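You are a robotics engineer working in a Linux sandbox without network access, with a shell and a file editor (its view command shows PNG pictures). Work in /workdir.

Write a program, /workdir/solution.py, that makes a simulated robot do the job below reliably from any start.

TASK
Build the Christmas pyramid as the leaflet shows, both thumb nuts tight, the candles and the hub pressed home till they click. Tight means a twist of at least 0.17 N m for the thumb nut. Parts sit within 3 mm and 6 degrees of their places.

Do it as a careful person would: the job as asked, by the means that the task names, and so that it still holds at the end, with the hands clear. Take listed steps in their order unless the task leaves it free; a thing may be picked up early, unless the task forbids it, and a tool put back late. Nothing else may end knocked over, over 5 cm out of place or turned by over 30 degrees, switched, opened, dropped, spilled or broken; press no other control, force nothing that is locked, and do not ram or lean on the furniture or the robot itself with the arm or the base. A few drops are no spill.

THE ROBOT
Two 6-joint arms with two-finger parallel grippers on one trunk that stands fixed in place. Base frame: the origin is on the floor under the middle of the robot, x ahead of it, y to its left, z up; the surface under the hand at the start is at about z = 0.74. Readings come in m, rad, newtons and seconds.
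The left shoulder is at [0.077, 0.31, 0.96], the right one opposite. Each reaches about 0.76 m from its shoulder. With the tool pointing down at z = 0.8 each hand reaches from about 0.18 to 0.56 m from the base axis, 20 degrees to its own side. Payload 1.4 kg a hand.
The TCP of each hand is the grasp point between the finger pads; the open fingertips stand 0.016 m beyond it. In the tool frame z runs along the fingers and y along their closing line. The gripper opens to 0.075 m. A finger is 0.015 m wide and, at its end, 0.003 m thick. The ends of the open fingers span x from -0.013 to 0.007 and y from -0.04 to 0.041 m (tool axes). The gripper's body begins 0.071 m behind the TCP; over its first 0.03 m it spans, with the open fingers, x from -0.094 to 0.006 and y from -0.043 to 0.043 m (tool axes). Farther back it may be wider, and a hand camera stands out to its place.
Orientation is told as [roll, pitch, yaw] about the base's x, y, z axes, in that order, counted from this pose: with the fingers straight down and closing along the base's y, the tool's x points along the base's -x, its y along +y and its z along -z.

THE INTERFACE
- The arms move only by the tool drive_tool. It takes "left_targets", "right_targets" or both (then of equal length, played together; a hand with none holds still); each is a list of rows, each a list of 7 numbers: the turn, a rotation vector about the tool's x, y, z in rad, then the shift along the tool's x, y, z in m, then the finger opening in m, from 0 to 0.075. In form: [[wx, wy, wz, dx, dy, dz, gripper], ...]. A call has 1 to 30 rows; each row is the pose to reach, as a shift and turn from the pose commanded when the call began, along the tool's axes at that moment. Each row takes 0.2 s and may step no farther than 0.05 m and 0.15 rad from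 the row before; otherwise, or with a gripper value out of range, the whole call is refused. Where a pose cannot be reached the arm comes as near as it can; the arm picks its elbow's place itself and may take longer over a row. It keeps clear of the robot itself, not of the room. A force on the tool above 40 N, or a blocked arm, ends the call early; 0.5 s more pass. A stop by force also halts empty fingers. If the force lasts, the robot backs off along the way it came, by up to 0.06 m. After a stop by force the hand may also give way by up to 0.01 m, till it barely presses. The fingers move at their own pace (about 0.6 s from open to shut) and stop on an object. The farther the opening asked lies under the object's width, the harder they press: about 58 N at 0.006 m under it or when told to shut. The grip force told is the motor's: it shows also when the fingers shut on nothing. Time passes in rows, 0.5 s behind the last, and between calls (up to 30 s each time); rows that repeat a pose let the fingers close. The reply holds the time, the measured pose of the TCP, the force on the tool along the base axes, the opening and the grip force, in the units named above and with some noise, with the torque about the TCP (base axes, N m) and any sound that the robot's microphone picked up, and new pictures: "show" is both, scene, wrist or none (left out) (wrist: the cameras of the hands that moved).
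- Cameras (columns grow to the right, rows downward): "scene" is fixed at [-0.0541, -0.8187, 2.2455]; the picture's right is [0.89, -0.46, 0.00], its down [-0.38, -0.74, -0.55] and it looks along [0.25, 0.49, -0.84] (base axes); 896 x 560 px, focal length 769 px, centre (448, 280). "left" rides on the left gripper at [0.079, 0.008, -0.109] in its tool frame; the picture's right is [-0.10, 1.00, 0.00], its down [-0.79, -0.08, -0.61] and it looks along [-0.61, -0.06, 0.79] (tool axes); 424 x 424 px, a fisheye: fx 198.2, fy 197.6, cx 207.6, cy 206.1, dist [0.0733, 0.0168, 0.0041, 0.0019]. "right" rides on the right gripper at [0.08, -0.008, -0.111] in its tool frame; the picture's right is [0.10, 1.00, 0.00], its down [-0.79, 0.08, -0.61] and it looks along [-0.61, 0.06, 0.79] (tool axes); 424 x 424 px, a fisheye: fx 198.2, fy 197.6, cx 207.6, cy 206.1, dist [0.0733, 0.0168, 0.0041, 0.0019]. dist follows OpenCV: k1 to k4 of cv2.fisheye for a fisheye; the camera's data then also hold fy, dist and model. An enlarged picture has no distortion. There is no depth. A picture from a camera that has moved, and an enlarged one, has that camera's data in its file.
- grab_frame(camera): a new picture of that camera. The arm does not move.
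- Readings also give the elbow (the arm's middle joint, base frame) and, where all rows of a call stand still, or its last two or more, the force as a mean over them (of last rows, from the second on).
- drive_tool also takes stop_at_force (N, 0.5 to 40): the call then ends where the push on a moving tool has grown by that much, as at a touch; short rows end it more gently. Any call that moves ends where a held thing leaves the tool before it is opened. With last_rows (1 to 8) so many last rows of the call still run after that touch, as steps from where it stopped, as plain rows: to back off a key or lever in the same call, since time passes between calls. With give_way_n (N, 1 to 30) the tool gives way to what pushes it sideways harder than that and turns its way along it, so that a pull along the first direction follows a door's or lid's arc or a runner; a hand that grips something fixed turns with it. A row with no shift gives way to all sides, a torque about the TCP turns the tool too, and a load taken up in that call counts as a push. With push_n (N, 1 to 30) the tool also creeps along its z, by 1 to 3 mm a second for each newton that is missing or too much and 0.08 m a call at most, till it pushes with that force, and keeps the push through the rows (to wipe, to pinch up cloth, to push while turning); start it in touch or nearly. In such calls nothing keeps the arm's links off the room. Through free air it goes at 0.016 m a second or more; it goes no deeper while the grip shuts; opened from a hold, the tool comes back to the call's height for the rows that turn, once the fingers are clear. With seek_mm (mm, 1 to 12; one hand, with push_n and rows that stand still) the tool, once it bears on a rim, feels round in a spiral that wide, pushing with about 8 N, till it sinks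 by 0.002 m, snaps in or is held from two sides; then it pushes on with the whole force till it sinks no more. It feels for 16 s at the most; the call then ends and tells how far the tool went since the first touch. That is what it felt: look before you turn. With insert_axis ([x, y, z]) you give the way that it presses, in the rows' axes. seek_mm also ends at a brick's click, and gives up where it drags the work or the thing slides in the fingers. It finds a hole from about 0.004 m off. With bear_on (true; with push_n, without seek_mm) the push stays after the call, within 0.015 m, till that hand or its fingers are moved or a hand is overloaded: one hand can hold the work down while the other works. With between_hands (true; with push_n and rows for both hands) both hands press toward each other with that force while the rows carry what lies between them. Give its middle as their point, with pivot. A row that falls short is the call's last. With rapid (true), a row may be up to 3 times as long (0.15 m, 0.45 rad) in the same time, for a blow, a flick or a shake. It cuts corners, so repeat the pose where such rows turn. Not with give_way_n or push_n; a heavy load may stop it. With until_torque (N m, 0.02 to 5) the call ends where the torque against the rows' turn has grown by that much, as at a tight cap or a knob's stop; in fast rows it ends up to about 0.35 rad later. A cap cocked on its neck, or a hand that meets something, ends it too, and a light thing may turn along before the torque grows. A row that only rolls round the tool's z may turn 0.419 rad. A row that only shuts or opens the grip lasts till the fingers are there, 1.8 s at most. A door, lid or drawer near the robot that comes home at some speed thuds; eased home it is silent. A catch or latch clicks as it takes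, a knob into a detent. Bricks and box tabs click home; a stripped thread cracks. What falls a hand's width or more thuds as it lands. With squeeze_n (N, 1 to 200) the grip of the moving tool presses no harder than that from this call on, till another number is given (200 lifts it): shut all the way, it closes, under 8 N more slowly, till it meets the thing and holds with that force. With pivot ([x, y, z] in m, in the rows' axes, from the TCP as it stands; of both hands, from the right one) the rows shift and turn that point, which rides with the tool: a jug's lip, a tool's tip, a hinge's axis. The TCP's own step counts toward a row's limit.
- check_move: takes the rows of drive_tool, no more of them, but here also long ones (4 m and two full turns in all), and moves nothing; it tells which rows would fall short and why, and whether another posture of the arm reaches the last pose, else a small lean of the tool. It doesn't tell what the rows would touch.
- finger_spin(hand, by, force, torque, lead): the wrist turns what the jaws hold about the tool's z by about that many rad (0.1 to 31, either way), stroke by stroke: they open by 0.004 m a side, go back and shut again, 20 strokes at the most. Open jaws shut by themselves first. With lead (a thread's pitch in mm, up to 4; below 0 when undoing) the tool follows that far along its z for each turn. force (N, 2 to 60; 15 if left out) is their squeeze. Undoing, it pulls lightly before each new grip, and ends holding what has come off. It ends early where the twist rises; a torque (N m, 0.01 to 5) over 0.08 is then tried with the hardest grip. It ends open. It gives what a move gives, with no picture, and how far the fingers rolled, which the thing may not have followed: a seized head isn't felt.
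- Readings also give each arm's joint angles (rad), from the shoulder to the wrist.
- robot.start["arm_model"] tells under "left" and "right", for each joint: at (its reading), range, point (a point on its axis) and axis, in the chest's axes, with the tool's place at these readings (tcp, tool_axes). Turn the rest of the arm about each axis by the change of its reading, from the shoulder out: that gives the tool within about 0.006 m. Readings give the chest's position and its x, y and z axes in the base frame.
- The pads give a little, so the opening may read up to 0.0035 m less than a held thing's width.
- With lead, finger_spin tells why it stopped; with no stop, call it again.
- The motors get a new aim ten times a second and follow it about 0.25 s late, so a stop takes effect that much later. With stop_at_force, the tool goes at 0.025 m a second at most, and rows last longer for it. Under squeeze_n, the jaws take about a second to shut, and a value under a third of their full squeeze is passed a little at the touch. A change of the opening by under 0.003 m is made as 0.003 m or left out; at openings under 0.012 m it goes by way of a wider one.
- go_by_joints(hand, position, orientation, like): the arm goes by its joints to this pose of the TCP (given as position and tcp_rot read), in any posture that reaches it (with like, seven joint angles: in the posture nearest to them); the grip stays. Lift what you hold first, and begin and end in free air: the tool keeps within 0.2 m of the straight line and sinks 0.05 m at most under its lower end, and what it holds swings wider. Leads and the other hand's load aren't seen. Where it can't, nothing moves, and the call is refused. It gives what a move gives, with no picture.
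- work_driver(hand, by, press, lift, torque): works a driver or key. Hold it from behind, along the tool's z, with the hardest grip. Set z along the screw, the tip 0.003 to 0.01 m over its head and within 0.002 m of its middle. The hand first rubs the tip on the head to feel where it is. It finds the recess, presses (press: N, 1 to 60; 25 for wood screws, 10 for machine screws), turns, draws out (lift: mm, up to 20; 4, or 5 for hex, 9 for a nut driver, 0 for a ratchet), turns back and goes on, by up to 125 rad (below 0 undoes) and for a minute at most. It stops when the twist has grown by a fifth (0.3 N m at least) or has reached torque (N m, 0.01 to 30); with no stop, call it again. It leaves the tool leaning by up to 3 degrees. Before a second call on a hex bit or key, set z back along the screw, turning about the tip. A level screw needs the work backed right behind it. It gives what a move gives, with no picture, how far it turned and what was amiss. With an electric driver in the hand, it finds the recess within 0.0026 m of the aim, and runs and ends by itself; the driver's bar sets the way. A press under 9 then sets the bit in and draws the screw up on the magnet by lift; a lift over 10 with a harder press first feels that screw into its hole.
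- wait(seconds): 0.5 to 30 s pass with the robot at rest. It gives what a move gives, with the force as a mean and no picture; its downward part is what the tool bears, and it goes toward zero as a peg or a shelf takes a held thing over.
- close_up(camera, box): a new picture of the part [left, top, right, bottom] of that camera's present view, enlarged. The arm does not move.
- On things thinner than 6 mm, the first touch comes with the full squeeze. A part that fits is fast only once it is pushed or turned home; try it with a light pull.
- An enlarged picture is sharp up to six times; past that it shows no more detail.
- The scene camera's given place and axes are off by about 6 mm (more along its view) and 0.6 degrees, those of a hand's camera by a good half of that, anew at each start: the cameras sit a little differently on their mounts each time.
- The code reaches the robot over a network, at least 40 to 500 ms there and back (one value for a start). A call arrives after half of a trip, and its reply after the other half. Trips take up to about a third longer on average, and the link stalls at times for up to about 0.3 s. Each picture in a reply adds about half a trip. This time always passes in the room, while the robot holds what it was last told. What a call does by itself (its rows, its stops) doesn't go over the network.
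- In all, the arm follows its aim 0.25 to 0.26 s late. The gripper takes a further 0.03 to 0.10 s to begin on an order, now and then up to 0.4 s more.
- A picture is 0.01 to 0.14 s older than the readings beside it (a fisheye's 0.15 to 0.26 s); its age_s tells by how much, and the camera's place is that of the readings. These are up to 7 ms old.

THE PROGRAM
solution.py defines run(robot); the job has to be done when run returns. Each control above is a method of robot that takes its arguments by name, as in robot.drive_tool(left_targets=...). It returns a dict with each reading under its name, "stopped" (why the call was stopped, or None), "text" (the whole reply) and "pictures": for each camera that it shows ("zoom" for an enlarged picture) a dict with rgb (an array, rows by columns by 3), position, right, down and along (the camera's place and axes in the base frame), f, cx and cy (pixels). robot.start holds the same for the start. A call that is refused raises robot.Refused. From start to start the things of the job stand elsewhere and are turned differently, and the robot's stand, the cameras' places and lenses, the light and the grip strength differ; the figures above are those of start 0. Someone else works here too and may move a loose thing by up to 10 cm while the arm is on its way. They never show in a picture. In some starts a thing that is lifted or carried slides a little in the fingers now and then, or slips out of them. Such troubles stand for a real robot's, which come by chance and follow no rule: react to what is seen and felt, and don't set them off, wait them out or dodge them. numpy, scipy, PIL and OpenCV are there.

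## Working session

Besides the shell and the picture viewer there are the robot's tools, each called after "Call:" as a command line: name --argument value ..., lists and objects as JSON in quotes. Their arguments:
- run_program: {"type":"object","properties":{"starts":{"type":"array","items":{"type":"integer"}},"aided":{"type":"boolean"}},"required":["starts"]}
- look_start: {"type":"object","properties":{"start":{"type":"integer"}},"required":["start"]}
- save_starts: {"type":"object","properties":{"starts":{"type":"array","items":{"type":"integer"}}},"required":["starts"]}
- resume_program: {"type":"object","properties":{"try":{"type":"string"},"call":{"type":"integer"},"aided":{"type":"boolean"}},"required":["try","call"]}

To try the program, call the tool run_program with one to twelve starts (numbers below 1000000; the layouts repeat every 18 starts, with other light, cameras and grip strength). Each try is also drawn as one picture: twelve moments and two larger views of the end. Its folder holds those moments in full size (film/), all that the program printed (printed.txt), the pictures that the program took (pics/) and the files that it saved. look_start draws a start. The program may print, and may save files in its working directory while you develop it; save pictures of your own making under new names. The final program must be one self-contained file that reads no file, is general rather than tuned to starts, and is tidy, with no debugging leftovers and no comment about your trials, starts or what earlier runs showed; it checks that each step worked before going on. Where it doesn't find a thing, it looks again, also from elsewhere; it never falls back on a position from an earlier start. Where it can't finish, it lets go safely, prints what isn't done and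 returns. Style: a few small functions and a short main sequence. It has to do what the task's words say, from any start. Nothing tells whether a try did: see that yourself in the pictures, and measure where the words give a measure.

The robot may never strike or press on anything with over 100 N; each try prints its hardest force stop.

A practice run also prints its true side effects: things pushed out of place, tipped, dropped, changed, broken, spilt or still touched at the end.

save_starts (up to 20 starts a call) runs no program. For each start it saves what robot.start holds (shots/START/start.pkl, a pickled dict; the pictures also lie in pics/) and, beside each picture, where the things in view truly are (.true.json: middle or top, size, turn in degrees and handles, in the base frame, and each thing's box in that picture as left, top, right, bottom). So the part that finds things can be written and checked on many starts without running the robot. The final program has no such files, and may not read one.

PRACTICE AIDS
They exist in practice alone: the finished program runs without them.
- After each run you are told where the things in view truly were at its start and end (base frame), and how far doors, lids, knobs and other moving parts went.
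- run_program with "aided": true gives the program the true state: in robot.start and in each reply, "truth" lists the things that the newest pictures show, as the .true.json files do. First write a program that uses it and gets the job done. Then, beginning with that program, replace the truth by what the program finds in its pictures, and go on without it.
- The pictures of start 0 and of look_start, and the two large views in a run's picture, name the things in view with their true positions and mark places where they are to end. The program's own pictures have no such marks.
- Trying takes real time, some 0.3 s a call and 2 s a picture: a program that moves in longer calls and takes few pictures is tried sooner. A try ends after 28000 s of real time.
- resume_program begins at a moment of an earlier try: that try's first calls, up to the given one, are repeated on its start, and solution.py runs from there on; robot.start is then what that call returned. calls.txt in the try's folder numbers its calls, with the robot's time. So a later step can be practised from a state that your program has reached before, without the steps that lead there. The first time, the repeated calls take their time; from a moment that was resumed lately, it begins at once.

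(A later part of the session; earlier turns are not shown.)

Call:
run_program --starts '[186,366,384,402,420,438,456,474,492,510,528,546]'

```text
start 186: the program ran to its end; ended at 285 s after 177 calls; force stops 0; side effects: none; picture: runs/044_start186/film.png
truly, at the start (base frame, m): pyramid base middle [0.452, 0.12, 0.802], turned 150.0 degrees; turntable middle [0.573, 0.395, 0.813], turned -90.0 degrees; column middle [0.536, 0.29, 0.789], turned -90.0 degrees; column middle [0.602, 0.291, 0.789], turned -90.0 degrees; cross bar middle [0.391, 0.458, 0.76], turned 68.0 degrees; vane middle [0.397, -0.075, 0.762], turned -94.0 degrees; vane middle [0.39, -0.177, 0.762], turned -94.0 degrees; vane middle [0.465, -0.08, 0.762], turned -94.0 degrees; vane middle [0.458, -0.182, 0.762], turned -94.0 degrees; vane middle [0.533, -0.085, 0.762], turned -94.0 degrees; vane middle [0.525, -0.186, 0.762], turned -94.0 degrees; thumb nut middle [0.632, 0.004, 0.752], turned -37.0 degrees; battery candle middle [0.463, 0.39, 0.776], turned -90.0 degrees; thumb nut middle [0.672, -0.142, 0.752], turned 54.0 degrees; battery candle middle [0.464, 0.31, 0.776], turned -90.0 degrees; vane hub middle [0.652, -0.193, 0.775], turned -165.0 degrees
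truly, at the end (base frame, m): pyramid base middle [0.452, 0.12, 0.802], turned 150.0 degrees; turntable middle [0.573, 0.395, 0.813], turned -90.0 degrees; column middle [0.536, 0.29, 0.789], turned -90.0 degrees; column middle [0.602, 0.291, 0.789], turned -90.0 degrees; cross bar middle [0.391, 0.458, 0.76], turned 68.0 degrees; vane middle [0.395, -0.075, 0.762], turned -94.0 degrees; vane middle [0.388, -0.177, 0.762], turned -94.0 degrees; vane middle [0.463, -0.08, 0.762], turned -94.0 degrees; vane middle [0.456, -0.182, 0.762], turned -94.0 degrees; vane middle [0.531, -0.085, 0.762], turned -94.0 degrees; vane middle [0.524, -0.186, 0.762], turned -94.0 degrees; thumb nut middle [0.632, 0.004, 0.752], turned -37.0 degrees; battery candle middle [0.463, 0.39, 0.776], turned -90.0 degrees; thumb nut middle [0.662, -0.143, 0.752], turned 53.0 degrees; battery candle middle [0.464, 0.31, 0.776], turned -90.0 degrees; vane hub middle [0.651, -0.195, 0.775], turned -158.0 degrees
0 new nut [ 667. -145.  752.] [ 0.8  -0.6  -0.01] depth 6.5 th 33 z [ 0.63  0.13 -0.77] y [-0.36  0.92 -0.14] gap 1.6
   v13 width 26.9 True
   in hand (1.8 -0.6 0.7 mm | -0.6 1.2 0.1 deg) w 26.9
1 old nut [ 660. -146.  753.] [ 0.8  -0.59 -0.01] depth 4.0 th 34 z [ 0.54 -0.02 -0.84] y [-0.39  0.88 -0.27] gap 1.7
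   v21 width 27.2 True
   in hand (0.5 -0.7 2.8 mm | -1.1 -1.7 1.4 deg) w 27.2
2 new nut [ 658. -147.  752.] [ 0.8  -0.59 -0.01] depth 4.0 th 64 z [ 0.67 -0.27 -0.69] y [ 0.15  0.96 -0.23] gap 1.5
   v29 width 26.2 True
   in hand (3.3 0.5 1.7 mm | 1.0 1.1 -0.5 deg) w 26.2

start 366: the program ran to its end; ended at 236 s after 126 calls; force stops 0; side effects: none; picture: runs/044_start366/film.png
truly, at the start (base frame, m): pyramid base middle [0.452, 0.12, 0.802], turned 150.0 degrees; turntable middle [0.573, 0.395, 0.813], turned -90.0 degrees; column middle [0.536, 0.29, 0.789], turned -90.0 degrees; column middle [0.602, 0.291, 0.789], turned -90.0 degrees; cross bar middle [0.391, 0.458, 0.76], turned 68.0 degrees; vane middle [0.397, -0.075, 0.762], turned -94.0 degrees; vane middle [0.39, -0.177, 0.762], turned -94.0 degrees; vane middle [0.465, -0.08, 0.762], turned -94.0 degrees; vane middle [0.458, -0.182, 0.762], turned -94.0 degrees; vane middle [0.533, -0.085, 0.762], turned -94.0 degrees; vane middle [0.525, -0.186, 0.762], turned -94.0 degrees; thumb nut middle [0.632, 0.004, 0.752], turned -37.0 degrees; battery candle middle [0.463, 0.39, 0.776], turned -90.0 degrees; thumb nut middle [0.672, -0.142, 0.752], turned 54.0 degrees; battery candle middle [0.464, 0.31, 0.776], turned -90.0 degrees; vane hub middle [0.652, -0.193, 0.775], turned -165.0 degrees
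truly, at the end (base frame, m): pyramid base middle [0.452, 0.12, 0.802], turned 150.0 degrees; turntable middle [0.573, 0.395, 0.813], turned -90.0 degrees; column middle [0.536, 0.29, 0.789], turned -90.0 degrees; column middle [0.602, 0.291, 0.789], turned -90.0 degrees; cross bar middle [0.391, 0.458, 0.76], turned 68.0 degrees; vane middle [0.397, -0.075, 0.762], turned -94.0 degrees; vane middle [0.39, -0.177, 0.762], turned -94.0 degrees; vane middle [0.465, -0.08, 0.762], turned -94.0 degrees; vane middle [0.458, -0.182, 0.762], turned -94.0 degrees; vane middle [0.533, -0.085, 0.762], turned -94.0 degrees; vane middle [0.525, -0.186, 0.762], turned -94.0 degrees; thumb nut middle [0.632, 0.004, 0.752], turned -37.0 degrees; battery candle middle [0.463, 0.39, 0.776], turned -90.0 degrees; thumb nut middle [0.671, -0.146, 0.752], turned 50.0 degrees; battery candle middle [0.464, 0.31, 0.776], turned -90.0 degrees; vane hub middle [0.654, -0.198, 0.774], turned -165.0 degrees
0 new nut [ 664. -150.  752.] [ 0.8 -0.6 -0. ] depth 6.5 th 33 z [ 0.63  0.12 -0.77] y [-0.35  0.92 -0.14] gap 1.5
   v13 width 27.0 True
   in hand (2.7 -0.5 1.1 mm | 0.7 1.7 -0.7 deg) w 27.0
1 old nut [ 662. -150.  752.] [ 0.8  -0.6  -0.01] depth 4.0 th 33 z [ 0.54  0.08 -0.84] y [-0.35  0.92 -0.14] gap 3.2
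   v21 width 27.0 True
   in hand (2.3 -0.3 0.9 mm | 1.2 0.6 -0.5 deg) w 27.0
2 new nut [ 660. -152.  752.] [ 0.8 -0.6 -0. ] depth 6.5 th 23 z [ 0.49  0.19 -0.85] y [-0.51  0.85 -0.1 ] gap 2.0
   v29 width 26.6 True
   in hand (3.1 -0.3 2.0 mm | 1.4 0.4 2.1 deg) w 26.6

start 384: the program ran to its end; ended at 287 s after 196 calls; force stops 0; side effects: none; picture: runs/044_start384/film.png
truly, at the start (base frame, m): pyramid base middle [0.452, 0.12, 0.802], turned 150.0 degrees; turntable middle [0.573, 0.396, 0.813], turned -90.0 degrees; column middle [0.536, 0.291, 0.789], turned -90.0 degrees; column middle [0.602, 0.291, 0.789], turned -90.0 degrees; cross bar middle [0.391, 0.458, 0.76], turned 69.0 degrees; vane middle [0.397, -0.075, 0.762], turned -94.0 degrees; vane middle [0.39, -0.177, 0.762], turned -94.0 degrees; vane middle [0.465, -0.08, 0.762], turned -94.0 degrees; vane middle [0.458, -0.181, 0.762], turned -94.0 degrees; vane middle [0.533, -0.084, 0.762], turned -94.0 degrees; vane middle [0.525, -0.186, 0.762], turned -94.0 degrees; thumb nut middle [0.632, 0.004, 0.752], turned -37.0 degrees; battery candle middle [0.463, 0.39, 0.776], turned -90.0 degrees; thumb nut middle [0.672, -0.141, 0.752], turned 54.0 degrees; battery candle middle [0.464, 0.31, 0.776], turned -90.0 degrees; vane hub middle [0.652, -0.192, 0.775], turned -165.0 degrees
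truly, at the end (base frame, m): pyramid base middle [0.452, 0.12, 0.802], turned 150.0 degrees; turntable middle [0.573, 0.396, 0.813], turned -90.0 degrees; column middle [0.536, 0.291, 0.789], turned -90.0 degrees; column middle [0.602, 0.291, 0.789], turned -90.0 degrees; cross bar middle [0.391, 0.458, 0.76], turned 69.0 degrees; vane middle [0.397, -0.075, 0.762], turned -94.0 degrees; vane middle [0.39, -0.177, 0.762], turned -94.0 degrees; vane middle [0.465, -0.08, 0.762], turned -94.0 degrees; vane middle [0.458, -0.181, 0.762], turned -94.0 degrees; vane middle [0.532, -0.084, 0.762], turned -94.0 degrees; vane middle [0.525, -0.186, 0.762], turned -94.0 degrees; thumb nut middle [0.632, 0.004, 0.752], turned -37.0 degrees; battery candle middle [0.463, 0.39, 0.776], turned -90.0 degrees; thumb nut middle [0.454, -0.315, 0.752], turned -4.0 degrees; battery candle middle [0.464, 0.31, 0.776], turned -90.0 degrees; vane hub middle [0.652, -0.194, 0.775], turned -163.0 degrees
0 old nut [ 668. -149.  752.] [ 0.8 -0.6 -0. ] depth 4.0 th 33 z [ 0.54  0.08 -0.84] y [-0.35  0.92 -0.14] gap 3.8
   v13 width 27.0 True
   in hand (3.8 -0.5 3.1 mm | 0.0 1.0 -0.0 deg) w 27.0
1 old nut [ 663. -149.  752.] [ 0.8 -0.6 -0. ] depth 4.0 th 53 z [ 0.59 -0.16 -0.79] y [-0.02  0.98 -0.21] gap 2.1
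   v21 width 26.1 True
   in hand (0.8 0.0 -1.3 mm | -0.5 2.7 -0.4 deg) w 26.1
2 new nut [ 663. -149.  752.] [ 0.83 -0.56 -0.  ] depth 6.5 th 76 z [ 0.6  -0.22 -0.77] y [0.34 0.94 0.  ] gap 3.1
   v29 width 25.2 True
   Setback the nut is not seen where it should be

start 402: the program ran to its end; ended at 256 s after 180 calls; force stops 0; side effects: none; picture: runs/044_start402/film.png
truly, at the start (base frame, m): pyramid base middle [0.452, 0.12, 0.802], turned 150.0 degrees; turntable middle [0.573, 0.395, 0.813], turned -90.0 degrees; column middle [0.536, 0.29, 0.789], turned -90.0 degrees; column middle [0.602, 0.291, 0.789], turned -90.0 degrees; cross bar middle [0.391, 0.458, 0.76], turned 68.0 degrees; vane middle [0.397, -0.075, 0.762], turned -94.0 degrees; vane middle [0.39, -0.177, 0.762], turned -94.0 degrees; vane middle [0.465, -0.08, 0.762], turned -94.0 degrees; vane middle [0.458, -0.182, 0.762], turned -94.0 degrees; vane middle [0.533, -0.085, 0.762], turned -94.0 degrees; vane middle [0.525, -0.186, 0.762], turned -94.0 degrees; thumb nut middle [0.632, 0.004, 0.752], turned -37.0 degrees; battery candle middle [0.463, 0.39, 0.776], turned -90.0 degrees; thumb nut middle [0.672, -0.142, 0.752], turned 54.0 degrees; battery candle middle [0.464, 0.31, 0.776], turned -90.0 degrees; vane hub middle [0.652, -0.193, 0.775], turned -165.0 degrees
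truly, at the end (base frame, m): pyramid base middle [0.452, 0.12, 0.802], turned 150.0 degrees; turntable middle [0.573, 0.395, 0.813], turned -90.0 degrees; column middle [0.536, 0.29, 0.789], turned -90.0 degrees; column middle [0.602, 0.291, 0.789], turned -90.0 degrees; cross bar middle [0.391, 0.458, 0.76], turned 68.0 degrees; vane middle [0.396, -0.075, 0.762], turned -94.0 degrees; vane middle [0.389, -0.177, 0.762], turned -94.0 degrees; vane middle [0.464, -0.08, 0.762], turned -94.0 degrees; vane middle [0.457, -0.182, 0.762], turned -94.0 degrees; vane middle [0.532, -0.085, 0.762], turned -94.0 degrees; vane middle [0.525, -0.186, 0.762], turned -94.0 degrees; thumb nut middle [0.632, 0.004, 0.752], turned -37.0 degrees; battery candle middle [0.463, 0.39, 0.776], turned -90.0 degrees; thumb nut middle [0.668, -0.147, 0.752], turned 53.0 degrees; battery candle middle [0.464, 0.31, 0.776], turned -90.0 degrees; vane hub middle [0.651, -0.194, 0.775], turned -162.0 degrees
0 new nut [ 666. -150.  752.] [ 0.79 -0.61  0.  ] depth 6.5 th 32 z [ 0.63  0.12 -0.77] y [-0.35  0.93 -0.14] gap 1.6
   v13 width 26.9 True
   in hand (1.7 -0.5 0.8 mm | 0.5 1.4 -1.4 deg) w 26.9
1 old nut [ 662. -153.  752.] [ 0.8  -0.6  -0.01] depth 4.0 th 33 z [ 0.54 -0.02 -0.84] y [-0.39  0.88 -0.27] gap 1.4
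   v21 width 27.2 True
   in hand (-0.3 -0.8 1.6 mm | -0.3 0.4 1.5 deg) w 27.2
   Setback no hand can take the nut where it lies

start 420: the program ran to its end; ended at 229 s after 160 calls; force stops 0; side effects: none; picture: runs/044_start420/film.png
truly, at the start (base frame, m): pyramid base middle [0.452, 0.12, 0.802], turned 150.0 degrees; turntable middle [0.573, 0.395, 0.813], turned -90.0 degrees; column middle [0.536, 0.29, 0.789], turned -90.0 degrees; column middle [0.602, 0.291, 0.789], turned -90.0 degrees; cross bar middle [0.391, 0.458, 0.76], turned 68.0 degrees; vane middle [0.397, -0.075, 0.762], turned -94.0 degrees; vane middle [0.39, -0.177, 0.762], turned -94.0 degrees; vane middle [0.465, -0.08, 0.762], turned -94.0 degrees; vane middle [0.458, -0.182, 0.762], turned -94.0 degrees; vane middle [0.533, -0.085, 0.762], turned -94.0 degrees; vane middle [0.525, -0.186, 0.762], turned -94.0 degrees; thumb nut middle [0.632, 0.004, 0.752], turned -37.0 degrees; battery candle middle [0.463, 0.39, 0.776], turned -90.0 degrees; thumb nut middle [0.672, -0.142, 0.752], turned 54.0 degrees; battery candle middle [0.464, 0.31, 0.776], turned -90.0 degrees; vane hub middle [0.652, -0.193, 0.775], turned -165.0 degrees
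truly, at the end (base frame, m): pyramid base middle [0.452, 0.12, 0.802], turned 150.0 degrees; turntable middle [0.573, 0.395, 0.813], turned -90.0 degrees; column middle [0.536, 0.29, 0.789], turned -90.0 degrees; column middle [0.602, 0.291, 0.789], turned -90.0 degrees; cross bar middle [0.391, 0.458, 0.76], turned 68.0 degrees; vane middle [0.397, -0.075, 0.762], turned -94.0 degrees; vane middle [0.39, -0.177, 0.762], turned -94.0 degrees; vane middle [0.465, -0.08, 0.762], turned -94.0 degrees; vane middle [0.458, -0.182, 0.762], turned -94.0 degrees; vane middle [0.533, -0.085, 0.762], turned -94.0 degrees; vane middle [0.525, -0.186, 0.762], turned -94.0 degrees; thumb nut middle [0.632, 0.004, 0.752], turned -37.0 degrees; battery candle middle [0.463, 0.39, 0.776], turned -90.0 degrees; thumb nut middle [0.668, -0.145, 0.753], turned 54.0 degrees; battery candle middle [0.464, 0.31, 0.776], turned -90.0 degrees; vane hub middle [0.651, -0.196, 0.776], turned -155.0 degrees
0 new nut [ 667. -145.  752.] [ 0.8 -0.6  0. ] depth 6.5 th 33 z [ 0.63  0.12 -0.77] y [-0.35  0.93 -0.14] gap 1.5
   v13 width 27.0 True
   in hand (1.7 -0.7 -0.0 mm | 0.4 1.3 -0.9 deg) w 27.0
   Setback no hand can take the nut where it lies

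start 438: the program ran to its end; ended at 227 s after 126 calls; force stops 0; side effects: none; picture: runs/044_start438/film.png
truly, at the start (base frame, m): pyramid base middle [0.452, 0.12, 0.802], turned 150.0 degrees; turntable middle [0.573, 0.395, 0.813], turned -90.0 degrees; column middle [0.536, 0.29, 0.789], turned -90.0 degrees; column middle [0.602, 0.291, 0.789], turned -90.0 degrees; cross bar middle [0.391, 0.458, 0.76], turned 68.0 degrees; vane middle [0.397, -0.075, 0.762], turned -94.0 degrees; vane middle [0.39, -0.177, 0.762], turned -94.0 degrees; vane middle [0.465, -0.08, 0.762], turned -94.0 degrees; vane middle [0.458, -0.182, 0.762], turned -94.0 degrees; vane middle [0.533, -0.085, 0.762], turned -94.0 degrees; vane middle [0.525, -0.186, 0.762], turned -94.0 degrees; thumb nut middle [0.632, 0.004, 0.752], turned -37.0 degrees; battery candle middle [0.463, 0.39, 0.776], turned -90.0 degrees; thumb nut middle [0.672, -0.142, 0.752], turned 54.0 degrees; battery candle middle [0.464, 0.31, 0.776], turned -90.0 degrees; vane hub middle [0.652, -0.193, 0.775], turned -165.0 degrees
truly, at the end (base frame, m): pyramid base middle [0.452, 0.12, 0.802], turned 150.0 degrees; turntable middle [0.573, 0.395, 0.813], turned -90.0 degrees; column middle [0.536, 0.29, 0.789], turned -90.0 degrees; column middle [0.602, 0.291, 0.789], turned -90.0 degrees; cross bar middle [0.391, 0.458, 0.76], turned 68.0 degrees; vane middle [0.397, -0.075, 0.762], turned -94.0 degrees; vane middle [0.39, -0.177, 0.762], turned -94.0 degrees; vane middle [0.465, -0.08, 0.762], turned -94.0 degrees; vane middle [0.458, -0.182, 0.762], turned -94.0 degrees; vane middle [0.532, -0.085, 0.762], turned -94.0 degrees; vane middle [0.525, -0.186, 0.762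], turned -94.0 degrees; thumb nut middle [0.632, 0.004, 0.752], turned -37.0 degrees; battery candle middle [0.463, 0.39, 0.776], turned -90.0 degrees; thumb nut middle [0.668, -0.146, 0.752], turned 54.0 degrees; battery candle middle [0.464, 0.31, 0.776], turned -90.0 degrees; vane hub middle [0.652, -0.195, 0.775], turned -160.0 degrees
0 old nut [ 667. -150.  752.] [ 0.8  -0.61  0.01] depth 4.0 th 33 z [ 0.54  0.08 -0.84] y [-0.35  0.93 -0.14] gap 3.8
   v13 width 27.1 True
   in hand (0.5 -0.5 0.9 mm | 0.8 1.6 -0.9 deg) w 27.1
1 old nut [ 665. -152.  752.] [ 0.8  -0.6  -0.01] depth 4.0 th 33 z [ 0.54  0.08 -0.84] y [-0.35  0.92 -0.14] gap 2.1
   v21 width 27.1 True
   in hand (1.8 -0.8 1.2 mm | -0.9 -0.8 0.9 deg) w 27.1
2 new nut [ 665. -153.  752.] [ 0.8 -0.6 -0. ] depth 6.5 th 33 z [ 0.54  0.08 -0.84] y [-0.35  0.92 -0.14] gap 1.7
   v29 width 27.1 True
   in hand (3.0 -0.6 1.6 mm | 0.1 0.6 0.2 deg) w 27.1

start 456: the program ran to its end; ended at 201 s after 126 calls; force stops 0; side effects: none; picture: runs/044_start456/film.png
truly, at the start (base frame, m): pyramid base middle [0.452, 0.12, 0.802], turned 150.0 degrees; turntable middle [0.573, 0.396, 0.813], turned -90.0 degrees; column middle [0.536, 0.291, 0.789], turned -90.0 degrees; column middle [0.602, 0.291, 0.789], turned -90.0 degrees; cross bar middle [0.391, 0.458, 0.76], turned 69.0 degrees; vane middle [0.397, -0.075, 0.762], turned -94.0 degrees; vane middle [0.39, -0.177, 0.762], turned -94.0 degrees; vane middle [0.465, -0.08, 0.762], turned -94.0 degrees; vane middle [0.458, -0.181, 0.762], turned -94.0 degrees; vane middle [0.533, -0.084, 0.762], turned -94.0 degrees; vane middle [0.525, -0.186, 0.762], turned -94.0 degrees; thumb nut middle [0.632, 0.004, 0.752], turned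 -37.0 degrees; battery candle middle [0.463, 0.39, 0.776], turned -90.0 degrees; thumb nut middle [0.672, -0.141, 0.752], turned 54.0 degrees; battery candle middle [0.464, 0.31, 0.776], turned -90.0 degrees; vane hub middle [0.652, -0.192, 0.775], turned -165.0 degrees
truly, at the end (base frame, m): pyramid base middle [0.452, 0.12, 0.802], turned 150.0 degrees; turntable middle [0.573, 0.396, 0.813], turned -90.0 degrees; column middle [0.536, 0.291, 0.789], turned -90.0 degrees; column middle [0.602, 0.291, 0.789], turned -90.0 degrees; cross bar middle [0.391, 0.458, 0.76], turned 69.0 degrees; vane middle [0.396, -0.075, 0.762], turned -94.0 degrees; vane middle [0.389, -0.177, 0.762], turned -94.0 degrees; vane middle [0.464, -0.08, 0.762], turned -94.0 degrees; vane middle [0.457, -0.181, 0.762], turned -94.0 degrees; vane middle [0.532, -0.084, 0.762], turned -94.0 degrees; vane middle [0.525, -0.186, 0.762], turned -94.0 degrees; thumb nut middle [0.632, 0.004, 0.752], turned -37.0 degrees; battery candle middle [0.463, 0.39, 0.776], turned -90.0 degrees; thumb nut middle [0.666, -0.143, 0.752], turned 54.0 degrees; battery candle middle [0.464, 0.31, 0.776], turned -90.0 degrees; vane hub middle [0.652, -0.194, 0.775], turned -164.0 degrees
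0 new nut [ 666. -151.  752.] [ 0.8  -0.61  0.  ] depth 6.5 th 33 z [ 0.63  0.12 -0.77] y [-0.35  0.93 -0.14] gap 1.6
   v13 width 27.0 True
   in hand (2.2 -0.7 0.4 mm | -1.3 1.5 0.5 deg) w 27.0
1 old nut [ 661. -152.  752.] [ 0.8 -0.6 -0. ] depth 4.0 th 33 z [ 0.54 -0.02 -0.84] y [-0.39  0.88 -0.27] gap 1.4
   v21 width 27.0 True
   in hand (1.0 -0.5 0.5 mm | 0.1 1.4 -0.2 deg) w 27.0
2 new nut [ 662. -153.  752.] [ 0.8 -0.6 -0. ] depth 4.0 th 23 z [ 0.57  0.25 -0.78] y [-0.51  0.86 -0.1 ] gap 1.6
   v29 width 26.8 True
   in hand (0.4 -0.4 0.6 mm | 0.1 0.2 -0.1 deg) w 26.8

start 474: the program ran to its end; ended at 195 s after 126 calls; force stops 0; side effects: none; picture: runs/044_start474/film.png
truly, at the start (base frame, m): pyramid base middle [0.452, 0.12, 0.802], turned 150.0 degrees; turntable middle [0.573, 0.395, 0.813], turned -90.0 degrees; column middle [0.536, 0.29, 0.789], turned -90.0 degrees; column middle [0.602, 0.291, 0.789], turned -90.0 degrees; cross bar middle [0.391, 0.458, 0.76], turned 68.0 degrees; vane middle [0.397, -0.075, 0.762], turned -94.0 degrees; vane middle [0.39, -0.177, 0.762], turned -94.0 degrees; vane middle [0.465, -0.08, 0.762], turned -94.0 degrees; vane middle [0.458, -0.182, 0.762], turned -94.0 degrees; vane middle [0.533, -0.085, 0.762], turned -94.0 degrees; vane middle [0.525, -0.186, 0.762], turned -94.0 degrees; thumb nut middle [0.632, 0.004, 0.752], turned -37.0 degrees; battery candle middle [0.463, 0.39, 0.776], turned -90.0 degrees; thumb nut middle [0.672, -0.142, 0.752], turned 54.0 degrees; battery candle middle [0.464, 0.31, 0.776], turned -90.0 degrees; vane hub middle [0.652, -0.193, 0.775], turned -165.0 degrees
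truly, at the end (base frame, m): pyramid base middle [0.452, 0.12, 0.802], turned 150.0 degrees; turntable middle [0.573, 0.395, 0.813], turned -90.0 degrees; column middle [0.536, 0.29, 0.789], turned -90.0 degrees; column middle [0.602, 0.291, 0.789], turned -90.0 degrees; cross bar middle [0.391, 0.458, 0.76], turned 68.0 degrees; vane middle [0.397, -0.075, 0.762], turned -94.0 degrees; vane middle [0.39, -0.177, 0.762], turned -94.0 degrees; vane middle [0.465, -0.08, 0.762], turned -94.0 degrees; vane middle [0.458, -0.182, 0.762], turned -94.0 degrees; vane middle [0.532, -0.085, 0.762], turned -94.0 degrees; vane middle [0.525, -0.186, 0.762], turned -94.0 degrees; thumb nut middle [0.632, 0.004, 0.752], turned -37.0 degrees; battery candle middle [0.463, 0.39, 0.776], turned -90.0 degrees; thumb nut middle [0.663, -0.146, 0.752], turned 53.0 degrees; battery candle middle [0.464, 0.31, 0.776], turned -90.0 degrees; vane hub middle [0.651, -0.197, 0.775], turned -157.0 degrees
0 new nut [ 667. -150.  752.] [ 0.8  -0.6  -0.01] depth 6.5 th 33 z [ 0.63  0.12 -0.77] y [-0.35  0.92 -0.14] gap 1.6
   v13 width 27.0 True
   in hand (3.2 -0.4 0.3 mm | 0.9 1.6 -0.9 deg) w 27.0
1 old nut [ 664. -151.  752.] [ 0.78 -0.63  0.01] depth 4.0 th 31 z [ 0.54  0.08 -0.84] y [-0.35  0.93 -0.13] gap 2.6
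   v21 width 27.0 True
   in hand (0.3 -0.6 -0.4 mm | 0.3 0.4 -0.2 deg) w 27.0
2 new nut [ 663. -153.  752.] [ 0.79 -0.61  0.  ] depth 6.5 th 32 z [ 0.54  0.08 -0.84] y [-0.35  0.93 -0.14] gap 1.6
   v29 width 27.0 True
   in hand (1.9 -0.6 0.4 mm | -0.3 0.0 0.2 deg) w 27.0

start 492: the program ran to its end; ended at 276 s after 178 calls; force stops 0; side effects: none; picture: runs/044_start492/film.png
truly, at the start (base frame, m): pyramid base middle [0.452, 0.12, 0.802], turned 150.0 degrees; turntable middle [0.573, 0.396, 0.813], turned -90.0 degrees; column middle [0.536, 0.291, 0.789], turned -90.0 degrees; column middle [0.602, 0.291, 0.789], turned -90.0 degrees; cross bar middle [0.391, 0.458, 0.76], turned 69.0 degrees; vane middle [0.397, -0.075, 0.762], turned -94.0 degrees; vane middle [0.39, -0.177, 0.762], turned -94.0 degrees; vane middle [0.465, -0.08, 0.762], turned -94.0 degrees; vane middle [0.458, -0.181, 0.762], turned -94.0 degrees; vane middle [0.533, -0.084, 0.762], turned -94.0 degrees; vane middle [0.525, -0.186, 0.762], turned -94.0 degrees; thumb nut middle [0.632, 0.004, 0.752], turned -37.0 degrees; battery candle middle [0.463, 0.39, 0.776], turned -90.0 degrees; thumb nut middle [0.672, -0.141, 0.752], turned 54.0 degrees; battery candle middle [0.464, 0.31, 0.776], turned -90.0 degrees; vane hub middle [0.652, -0.192, 0.775], turned -165.0 degrees
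truly, at the end (base frame, m): pyramid base middle [0.452, 0.12, 0.802], turned 150.0 degrees; turntable middle [0.573, 0.396, 0.813], turned -90.0 degrees; column middle [0.536, 0.291, 0.789], turned -90.0 degrees; column middle [0.602, 0.291, 0.789], turned -90.0 degrees; cross bar middle [0.391, 0.458, 0.76], turned 69.0 degrees; vane middle [0.396, -0.075, 0.762], turned -94.0 degrees; vane middle [0.389, -0.176, 0.762], turned -94.0 degrees; vane middle [0.464, -0.079, 0.762], turned -94.0 degrees; vane middle [0.456, -0.181, 0.762], turned -94.0 degrees; vane middle [0.531, -0.084, 0.762], turned -94.0 degrees; vane middle [0.524, -0.186, 0.762], turned -94.0 degrees; thumb nut middle [0.632, 0.004, 0.752], turned -37.0 degrees; battery candle middle [0.463, 0.39, 0.776], turned -90.0 degrees; thumb nut middle [0.667, -0.147, 0.753], turned 71.0 degrees; battery candle middle [0.464, 0.31, 0.776], turned -90.0 degrees; vane hub middle [0.653, -0.193, 0.775], turned -162.0 degrees
   Setback the nut is not where it was
1 old nut [ 666. -149.  752.] [ 0.8 -0.6  0. ] depth 4.0 th 53 z [ 0.59 -0.16 -0.79] y [-0.02  0.98 -0.21] gap 2.0
   v23 width 26.1 True
   in hand (1.5 -0.1 -0.5 mm | 0.3 0.8 -1.4 deg) w 26.1
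2 new nut [ 660. -151.  752.] [ 0.8  -0.59 -0.  ] depth 4.0 th 74 z [ 0.66 -0.24 -0.71] y [0.34 0.94 0.  ] gap 1.3
   v31 width 23.4 True
   in hand (-0.6 -2.6 0.3 mm | -12.4 3.3 -11.9 deg) w 23.4

start 510: the program ran to its end; ended at 233 s after 127 calls; force stops 0; side effects: none; picture: runs/044_start510/film.png
truly, at the start (base frame, m): pyramid base middle [0.452, 0.12, 0.802], turned 150.0 degrees; turntable middle [0.573, 0.396, 0.813], turned -90.0 degrees; column middle [0.536, 0.291, 0.789], turned -90.0 degrees; column middle [0.602, 0.291, 0.789], turned -90.0 degrees; cross bar middle [0.391, 0.458, 0.76], turned 69.0 degrees; vane middle [0.397, -0.075, 0.762], turned -94.0 degrees; vane middle [0.39, -0.177, 0.762], turned -94.0 degrees; vane middle [0.465, -0.08, 0.762], turned -94.0 degrees; vane middle [0.458, -0.181, 0.762], turned -94.0 degrees; vane middle [0.533, -0.084, 0.762], turned -94.0 degrees; vane middle [0.525, -0.186, 0.762], turned -94.0 degrees; thumb nut middle [0.632, 0.004, 0.752], turned -37.0 degrees; battery candle middle [0.463, 0.39, 0.776], turned -90.0 degrees; thumb nut middle [0.672, -0.141, 0.752], turned 54.0 degrees; battery candle middle [0.464, 0.31, 0.776], turned -90.0 degrees; vane hub middle [0.652, -0.192, 0.775], turned -165.0 degrees
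truly, at the end (base frame, m): pyramid base middle [0.452, 0.12, 0.802], turned 150.0 degrees; turntable middle [0.573, 0.396, 0.813], turned -90.0 degrees; column middle [0.536, 0.291, 0.789], turned -90.0 degrees; column middle [0.602, 0.291, 0.789], turned -90.0 degrees; cross bar middle [0.391, 0.458, 0.76], turned 69.0 degrees; vane middle [0.396, -0.075, 0.762], turned -94.0 degrees; vane middle [0.389, -0.177, 0.762], turned -94.0 degrees; vane middle [0.464, -0.08, 0.762], turned -94.0 degrees; vane middle [0.457, -0.181, 0.762], turned -94.0 degrees; vane middle [0.532, -0.084, 0.762], turned -94.0 degrees; vane middle [0.525, -0.186, 0.762], turned -94.0 degrees; thumb nut middle [0.632, 0.004, 0.752], turned -37.0 degrees; battery candle middle [0.463, 0.39, 0.776], turned -90.0 degrees; thumb nut middle [0.666, -0.144, 0.752], turned 55.0 degrees; battery candle middle [0.464, 0.31, 0.776], turned -90.0 degrees; vane hub middle [0.653, -0.197, 0.775], turned -166.0 degrees
0 new nut [ 669. -146.  752.] [ 0.8  -0.6  -0.01] depth 6.5 th 33 z [ 0.63  0.12 -0.77] y [-0.35  0.92 -0.14] gap 1.6
   v13 width 26.8 True
   in hand (2.6 -0.5 1.3 mm | 0.3 -0.3 -0.5 deg) w 26.8
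1 old nut [ 667. -147.  753.] [ 0.81 -0.59 -0.  ] depth 4.0 th 34 z [ 0.54  0.08 -0.84] y [-0.35  0.92 -0.14] gap 3.8
   v21 width 27.1 True
   in hand (3.8 -0.8 1.9 mm | -1.2 -0.7 0.3 deg) w 27.1
2 new nut [ 662. -150.  752.] [ 0.81 -0.58 -0.  ] depth 6.5 th 24 z [ 0.49  0.19 -0.85] y [-0.51  0.85 -0.11] gap 1.5
   v29 width 26.8 True
   in hand (1.4 -0.5 1.7 mm | -0.0 1.4 -0.5 deg) w 26.8

start 528: the program ran to its end; ended at 294 s after 185 calls; force stops 0; side effects: none; picture: runs/044_start528/film.png
truly, at the start (base frame, m): pyramid base middle [0.452, 0.12, 0.802], turned 150.0 degrees; turntable middle [0.573, 0.395, 0.813], turned -90.0 degrees; column middle [0.536, 0.29, 0.789], turned -90.0 degrees; column middle [0.602, 0.291, 0.789], turned -90.0 degrees; cross bar middle [0.391, 0.458, 0.76], turned 68.0 degrees; vane middle [0.397, -0.075, 0.762], turned -94.0 degrees; vane middle [0.39, -0.177, 0.762], turned -94.0 degrees; vane middle [0.465, -0.08, 0.762], turned -94.0 degrees; vane middle [0.458, -0.182, 0.762], turned -94.0 degrees; vane middle [0.533, -0.085, 0.762], turned -94.0 degrees; vane middle [0.525, -0.186, 0.762], turned -94.0 degrees; thumb nut middle [0.632, 0.004, 0.752], turned -37.0 degrees; battery candle middle [0.463, 0.39, 0.776], turned -90.0 degrees; thumb nut middle [0.672, -0.142, 0.752], turned 54.0 degrees; battery candle middle [0.464, 0.31, 0.776], turned -90.0 degrees; vane hub middle [0.652, -0.193, 0.775], turned -165.0 degrees
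truly, at the end (base frame, m): pyramid base middle [0.452, 0.12, 0.802], turned 150.0 degrees; turntable middle [0.573, 0.395, 0.813], turned -90.0 degrees; column middle [0.536, 0.29, 0.789], turned -90.0 degrees; column middle [0.602, 0.291, 0.789], turned -90.0 degrees; cross bar middle [0.391, 0.458, 0.76], turned 68.0 degrees; vane middle [0.397, -0.075, 0.762], turned -94.0 degrees; vane middle [0.39, -0.177, 0.762], turned -94.0 degrees; vane middle [0.465, -0.08, 0.762], turned -94.0 degrees; vane middle [0.533, -0.085, 0.762], turned -94.0 degrees; thumb nut middle [0.632, 0.004, 0.752], turned -37.0 degrees; battery candle middle [0.463, 0.39, 0.776], turned -90.0 degrees; thumb nut middle [0.716, -0.174, 0.753], turned 53.0 degrees; battery candle middle [0.464, 0.31, 0.776], turned -90.0 degrees; vane hub middle [0.652, -0.193, 0.775], turned -165.0 degrees; parts board middle [0.499, -0.132, 0.748], turned -94.0 degrees; pyramid leaflet middle [0.816, 0.122, 0.873], turned -100.0 degrees
0 new nut [ 666. -148.  752.] [ 0.8  -0.6  -0.01] depth 6.5 th 33 z [ 0.63  0.13 -0.77] y [-0.35  0.92 -0.14] gap 1.6
   Setback the nut is not seen where it should be
1 old nut [ 712. -179.  752.] [ 0.81 -0.59  0.  ] depth 4.0 th 34 z [ 0.67  0.14 -0.73] y [-0.35  0.92 -0.14] gap 3.3
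   v24 width 27.0 True
   in hand (4.7 -0.7 1.6 mm | -1.3 0.5 0.7 deg) w 27.0
2 new nut [ 709. -181.  752.] [ 0.81 -0.59 -0.  ] depth 4.0 th 24 z [ 0.61  0.35 -0.71] y [-0.5   0.87  0.  ] gap 4.1
   v32 width 26.8 True
   in hand (4.9 -0.4 1.6 mm | -0.5 -0.3 2.0 deg) w 26.8

start 546: the program ran to its end; ended at 184 s after 126 calls; force stops 0; side effects: none; picture: runs/044_start546/film.png
truly, at the start (base frame, m): pyramid base middle [0.452, 0.12, 0.802], turned 150.0 degrees; turntable middle [0.573, 0.396, 0.813], turned -90.0 degrees; column middle [0.536, 0.291, 0.789], turned -90.0 degrees; column middle [0.602, 0.291, 0.789], turned -90.0 degrees; cross bar middle [0.391, 0.458, 0.76], turned 69.0 degrees; vane middle [0.397, -0.075, 0.762], turned -94.0 degrees; vane middle [0.39, -0.177, 0.762], turned -94.0 degrees; vane middle [0.465, -0.08, 0.762], turned -94.0 degrees; vane middle [0.458, -0.181, 0.762], turned -94.0 degrees; vane middle [0.533, -0.084, 0.762], turned -94.0 degrees; vane middle [0.525, -0.186, 0.762], turned -94.0 degrees; thumb nut middle [0.632, 0.004, 0.752], turned -37.0 degrees; battery candle middle [0.463, 0.39, 0.776], turned -90.0 degrees; thumb nut middle [0.672, -0.141, 0.752], turned 54.0 degrees; battery candle middle [0.464, 0.31, 0.776], turned -90.0 degrees; vane hub middle [0.652, -0.192, 0.775], turned -165.0 degrees
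truly, at the end (base frame, m): pyramid base middle [0.452, 0.12, 0.802], turned 150.0 degrees; turntable middle [0.573, 0.396, 0.813], turned -90.0 degrees; column middle [0.536, 0.291, 0.789], turned -90.0 degrees; column middle [0.602, 0.291, 0.789], turned -90.0 degrees; cross bar middle [0.391, 0.458, 0.76], turned 69.0 degrees; vane middle [0.397, -0.075, 0.762], turned -94.0 degrees; vane middle [0.39, -0.177, 0.762], turned -94.0 degrees; vane middle [0.465, -0.08, 0.762], turned -94.0 degrees; vane middle [0.458, -0.181, 0.762], turned -94.0 degrees; vane middle [0.533, -0.084, 0.762], turned -94.0 degrees; vane middle [0.525, -0.186, 0.762], turned -94.0 degrees; thumb nut middle [0.632, 0.004, 0.752], turned -37.0 degrees; battery candle middle [0.463, 0.39, 0.776], turned -90.0 degrees; thumb nut middle [0.671, -0.145, 0.752], turned 53.0 degrees; battery candle middle [0.464, 0.31, 0.776], turned -90.0 degrees; vane hub middle [0.653, -0.196, 0.775], turned -164.0 degrees
0 old nut [ 668. -144.  752.] [ 0.8  -0.6  -0.01] depth 4.0 th 33 z [ 0.54  0.08 -0.84] y [-0.35  0.92 -0.14] gap 3.8
   v13 width 27.0 True
   in hand (1.2 -0.5 -0.6 mm | -0.0 0.2 -0.0 deg) w 27.0
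1 old nut [ 667. -146.  752.] [ 0.8  -0.59 -0.01] depth 4.0 th 34 z [ 0.54  0.08 -0.84] y [-0.35  0.92 -0.14] gap 3.1
   v21 width 27.0 True
   in hand (1.6 -0.6 0.1 mm | -0.3 0.3 1.1 deg) w 27.0
2 new nut [ 667. -148.  752.] [ 0.8  -0.6  -0.01] depth 6.5 th 33 z [ 0.54  0.08 -0.84] y [-0.36  0.92 -0.14] gap 1.7
   v29 width 27.0 True
   in hand (1.8 -0.4 0.9 mm | 0.3 0.7 -0.2 deg) w 27.0
```

```bash
cd /workdir/dev; ls; grep -n "def rough_grasps" -A32 p09_plan.py; diff <(cat old42/p09_plan.py) p09_plan.py; for f in p*.py; do diff -q old42/$f $f; done
```

```text
__pycache__
build.py
devtools.py
dims.py
ed.py
final_039.py
final_042.py
kin.py
meas.py
old
old33
old36
old37
old38
old42
old_p9.py
old_vision.py
p01_maths.py
p02_shapes.py
p03_parts.py
p04_filter.py
p05_vision.py
p06_arm.py
p07_world.py
p08_finder.py
p09_plan.py
p10_work.py
p11_regrasp.py
p12_nuts.py
p13_main.py
pshapes.py
refit.py
sol.py
tr.sh
x1.py
x10.py
x11.py
x12.py
x13.py
x14.py
x2.py
x3.py
x4.py
x5.py
x6.py
x7.py
x8.py
x9.py
xf.py
xo.py
59:def rough_grasps(part):
60-    """Pinches of a nut whichever way it lies, for it is nearly a ball; the deep and square ones hold best."""
61-    found = []
62-    for (depth, cost), pitch, yaw in product(((6.5, 9), (4, 50)), (-35, -40, -45, -52), range(-50, 51, 10)):
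63-        pose = inv(part.pose) @ backed(tool_pose(part.middle, 0, *radians((pitch, yaw))), (16 - depth) * MM)
64-        found.append(Grasp('nut', pose, 0.0265, depth * MM, cost + 2 * abs(sin(2 * np.arccos(pose[2, 1])))))
65-    return found if part.kind == 'nut' else []
66-
67-
68-def easiest(room, poses, opening, clear, rise, suits=np.any):
69-    """Of some tool poses, the cost and number of the best one that the hand can back away from and rise from."""
70-    poses = np.array(poses)
71-    ways = np.array([poses, raised(poses, rise), backed(poses, 0.015), backed(poses, clear)])
72-    costs = np.max([room.arm.awkwardness(way) for way in ways], axis=0) + room.arm.misgiving(poses)
73-    costs[(poses[:, 2, :3] @ room.arm.skin(opening)[::5].T).min(1) + poses[:, 2, 3] < TABLE - MM] = np.inf
74-    for care, k in product((1, 0.4), np.argsort(costs)[:np.isfinite(costs).sum()]):
75-        if suits(poses[k]) and all(room.gap(pose, opening, care=care) > 0 for pose in ways[:, k]):
76-            return costs[k] + 1.3 * (1 - care), k
77-    return np.inf, None
78-
79-
80-def pick_cost(room, part, grasp):
81-    """The cost of taking a part from where it lies, and the grasp turned as suits best."""
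82-    turned = [grasp.at(symmetry @ grasp.pose) for symmetry in SYMMETRIES[part.kind]]
83-    cost, k = easiest(room, [part.pose @ option.pose for option in turned], grasp.wide, grasp.clear, 0.03)
84-    return cost, turned[k or 0]
85-
86-
87-def put_cost(room, step, grasp):
88-    """The cost of putting a part held so in a seat, and its best pose there on the host."""
89-    def strong_enough(pose):
90-        if step.kind in CLICKING:
91-            return room.arm.can_bear(PRESSES[0], pose, inv(grasp.pose)[:3, 3])
60,62c60,65
<     """Level pinches of a nut whichever way it lies, for it is nearly a ball."""
<     return [Grasp('nut', inv(part.pose) @ backed(tool_pose(part.middle, 0, pitch, yaw), 0.012), 0.026, 0.004, 9)
<             for pitch, yaw in product(radians((-35, -45, -55)), radians(range(-60, 61, 20))) if part.kind == 'nut']
---
>     """Pinches of a nut whichever way it lies, for it is nearly a ball; the deep and square ones hold best."""
>     found = []
>     for (depth, cost), pitch, yaw in product(((6.5, 9), (4, 50)), (-35, -40, -45, -52), range(-50, 51, 10)):
>         pose = inv(part.pose) @ backed(tool_pose(part.middle, 0, *radians((pitch, yaw))), (16 - depth) * MM)
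>         found.append(Grasp('nut', pose, 0.0265, depth * MM, cost + 2 * abs(sin(2 * np.arccos(pose[2, 1])))))
>     return found if part.kind == 'nut' else []
Files old42/p09_plan.py and p09_plan.py differ
Files old42/p10_work.py and p10_work.py differ
Files old42/p13_main.py and p13_main.py differ
```

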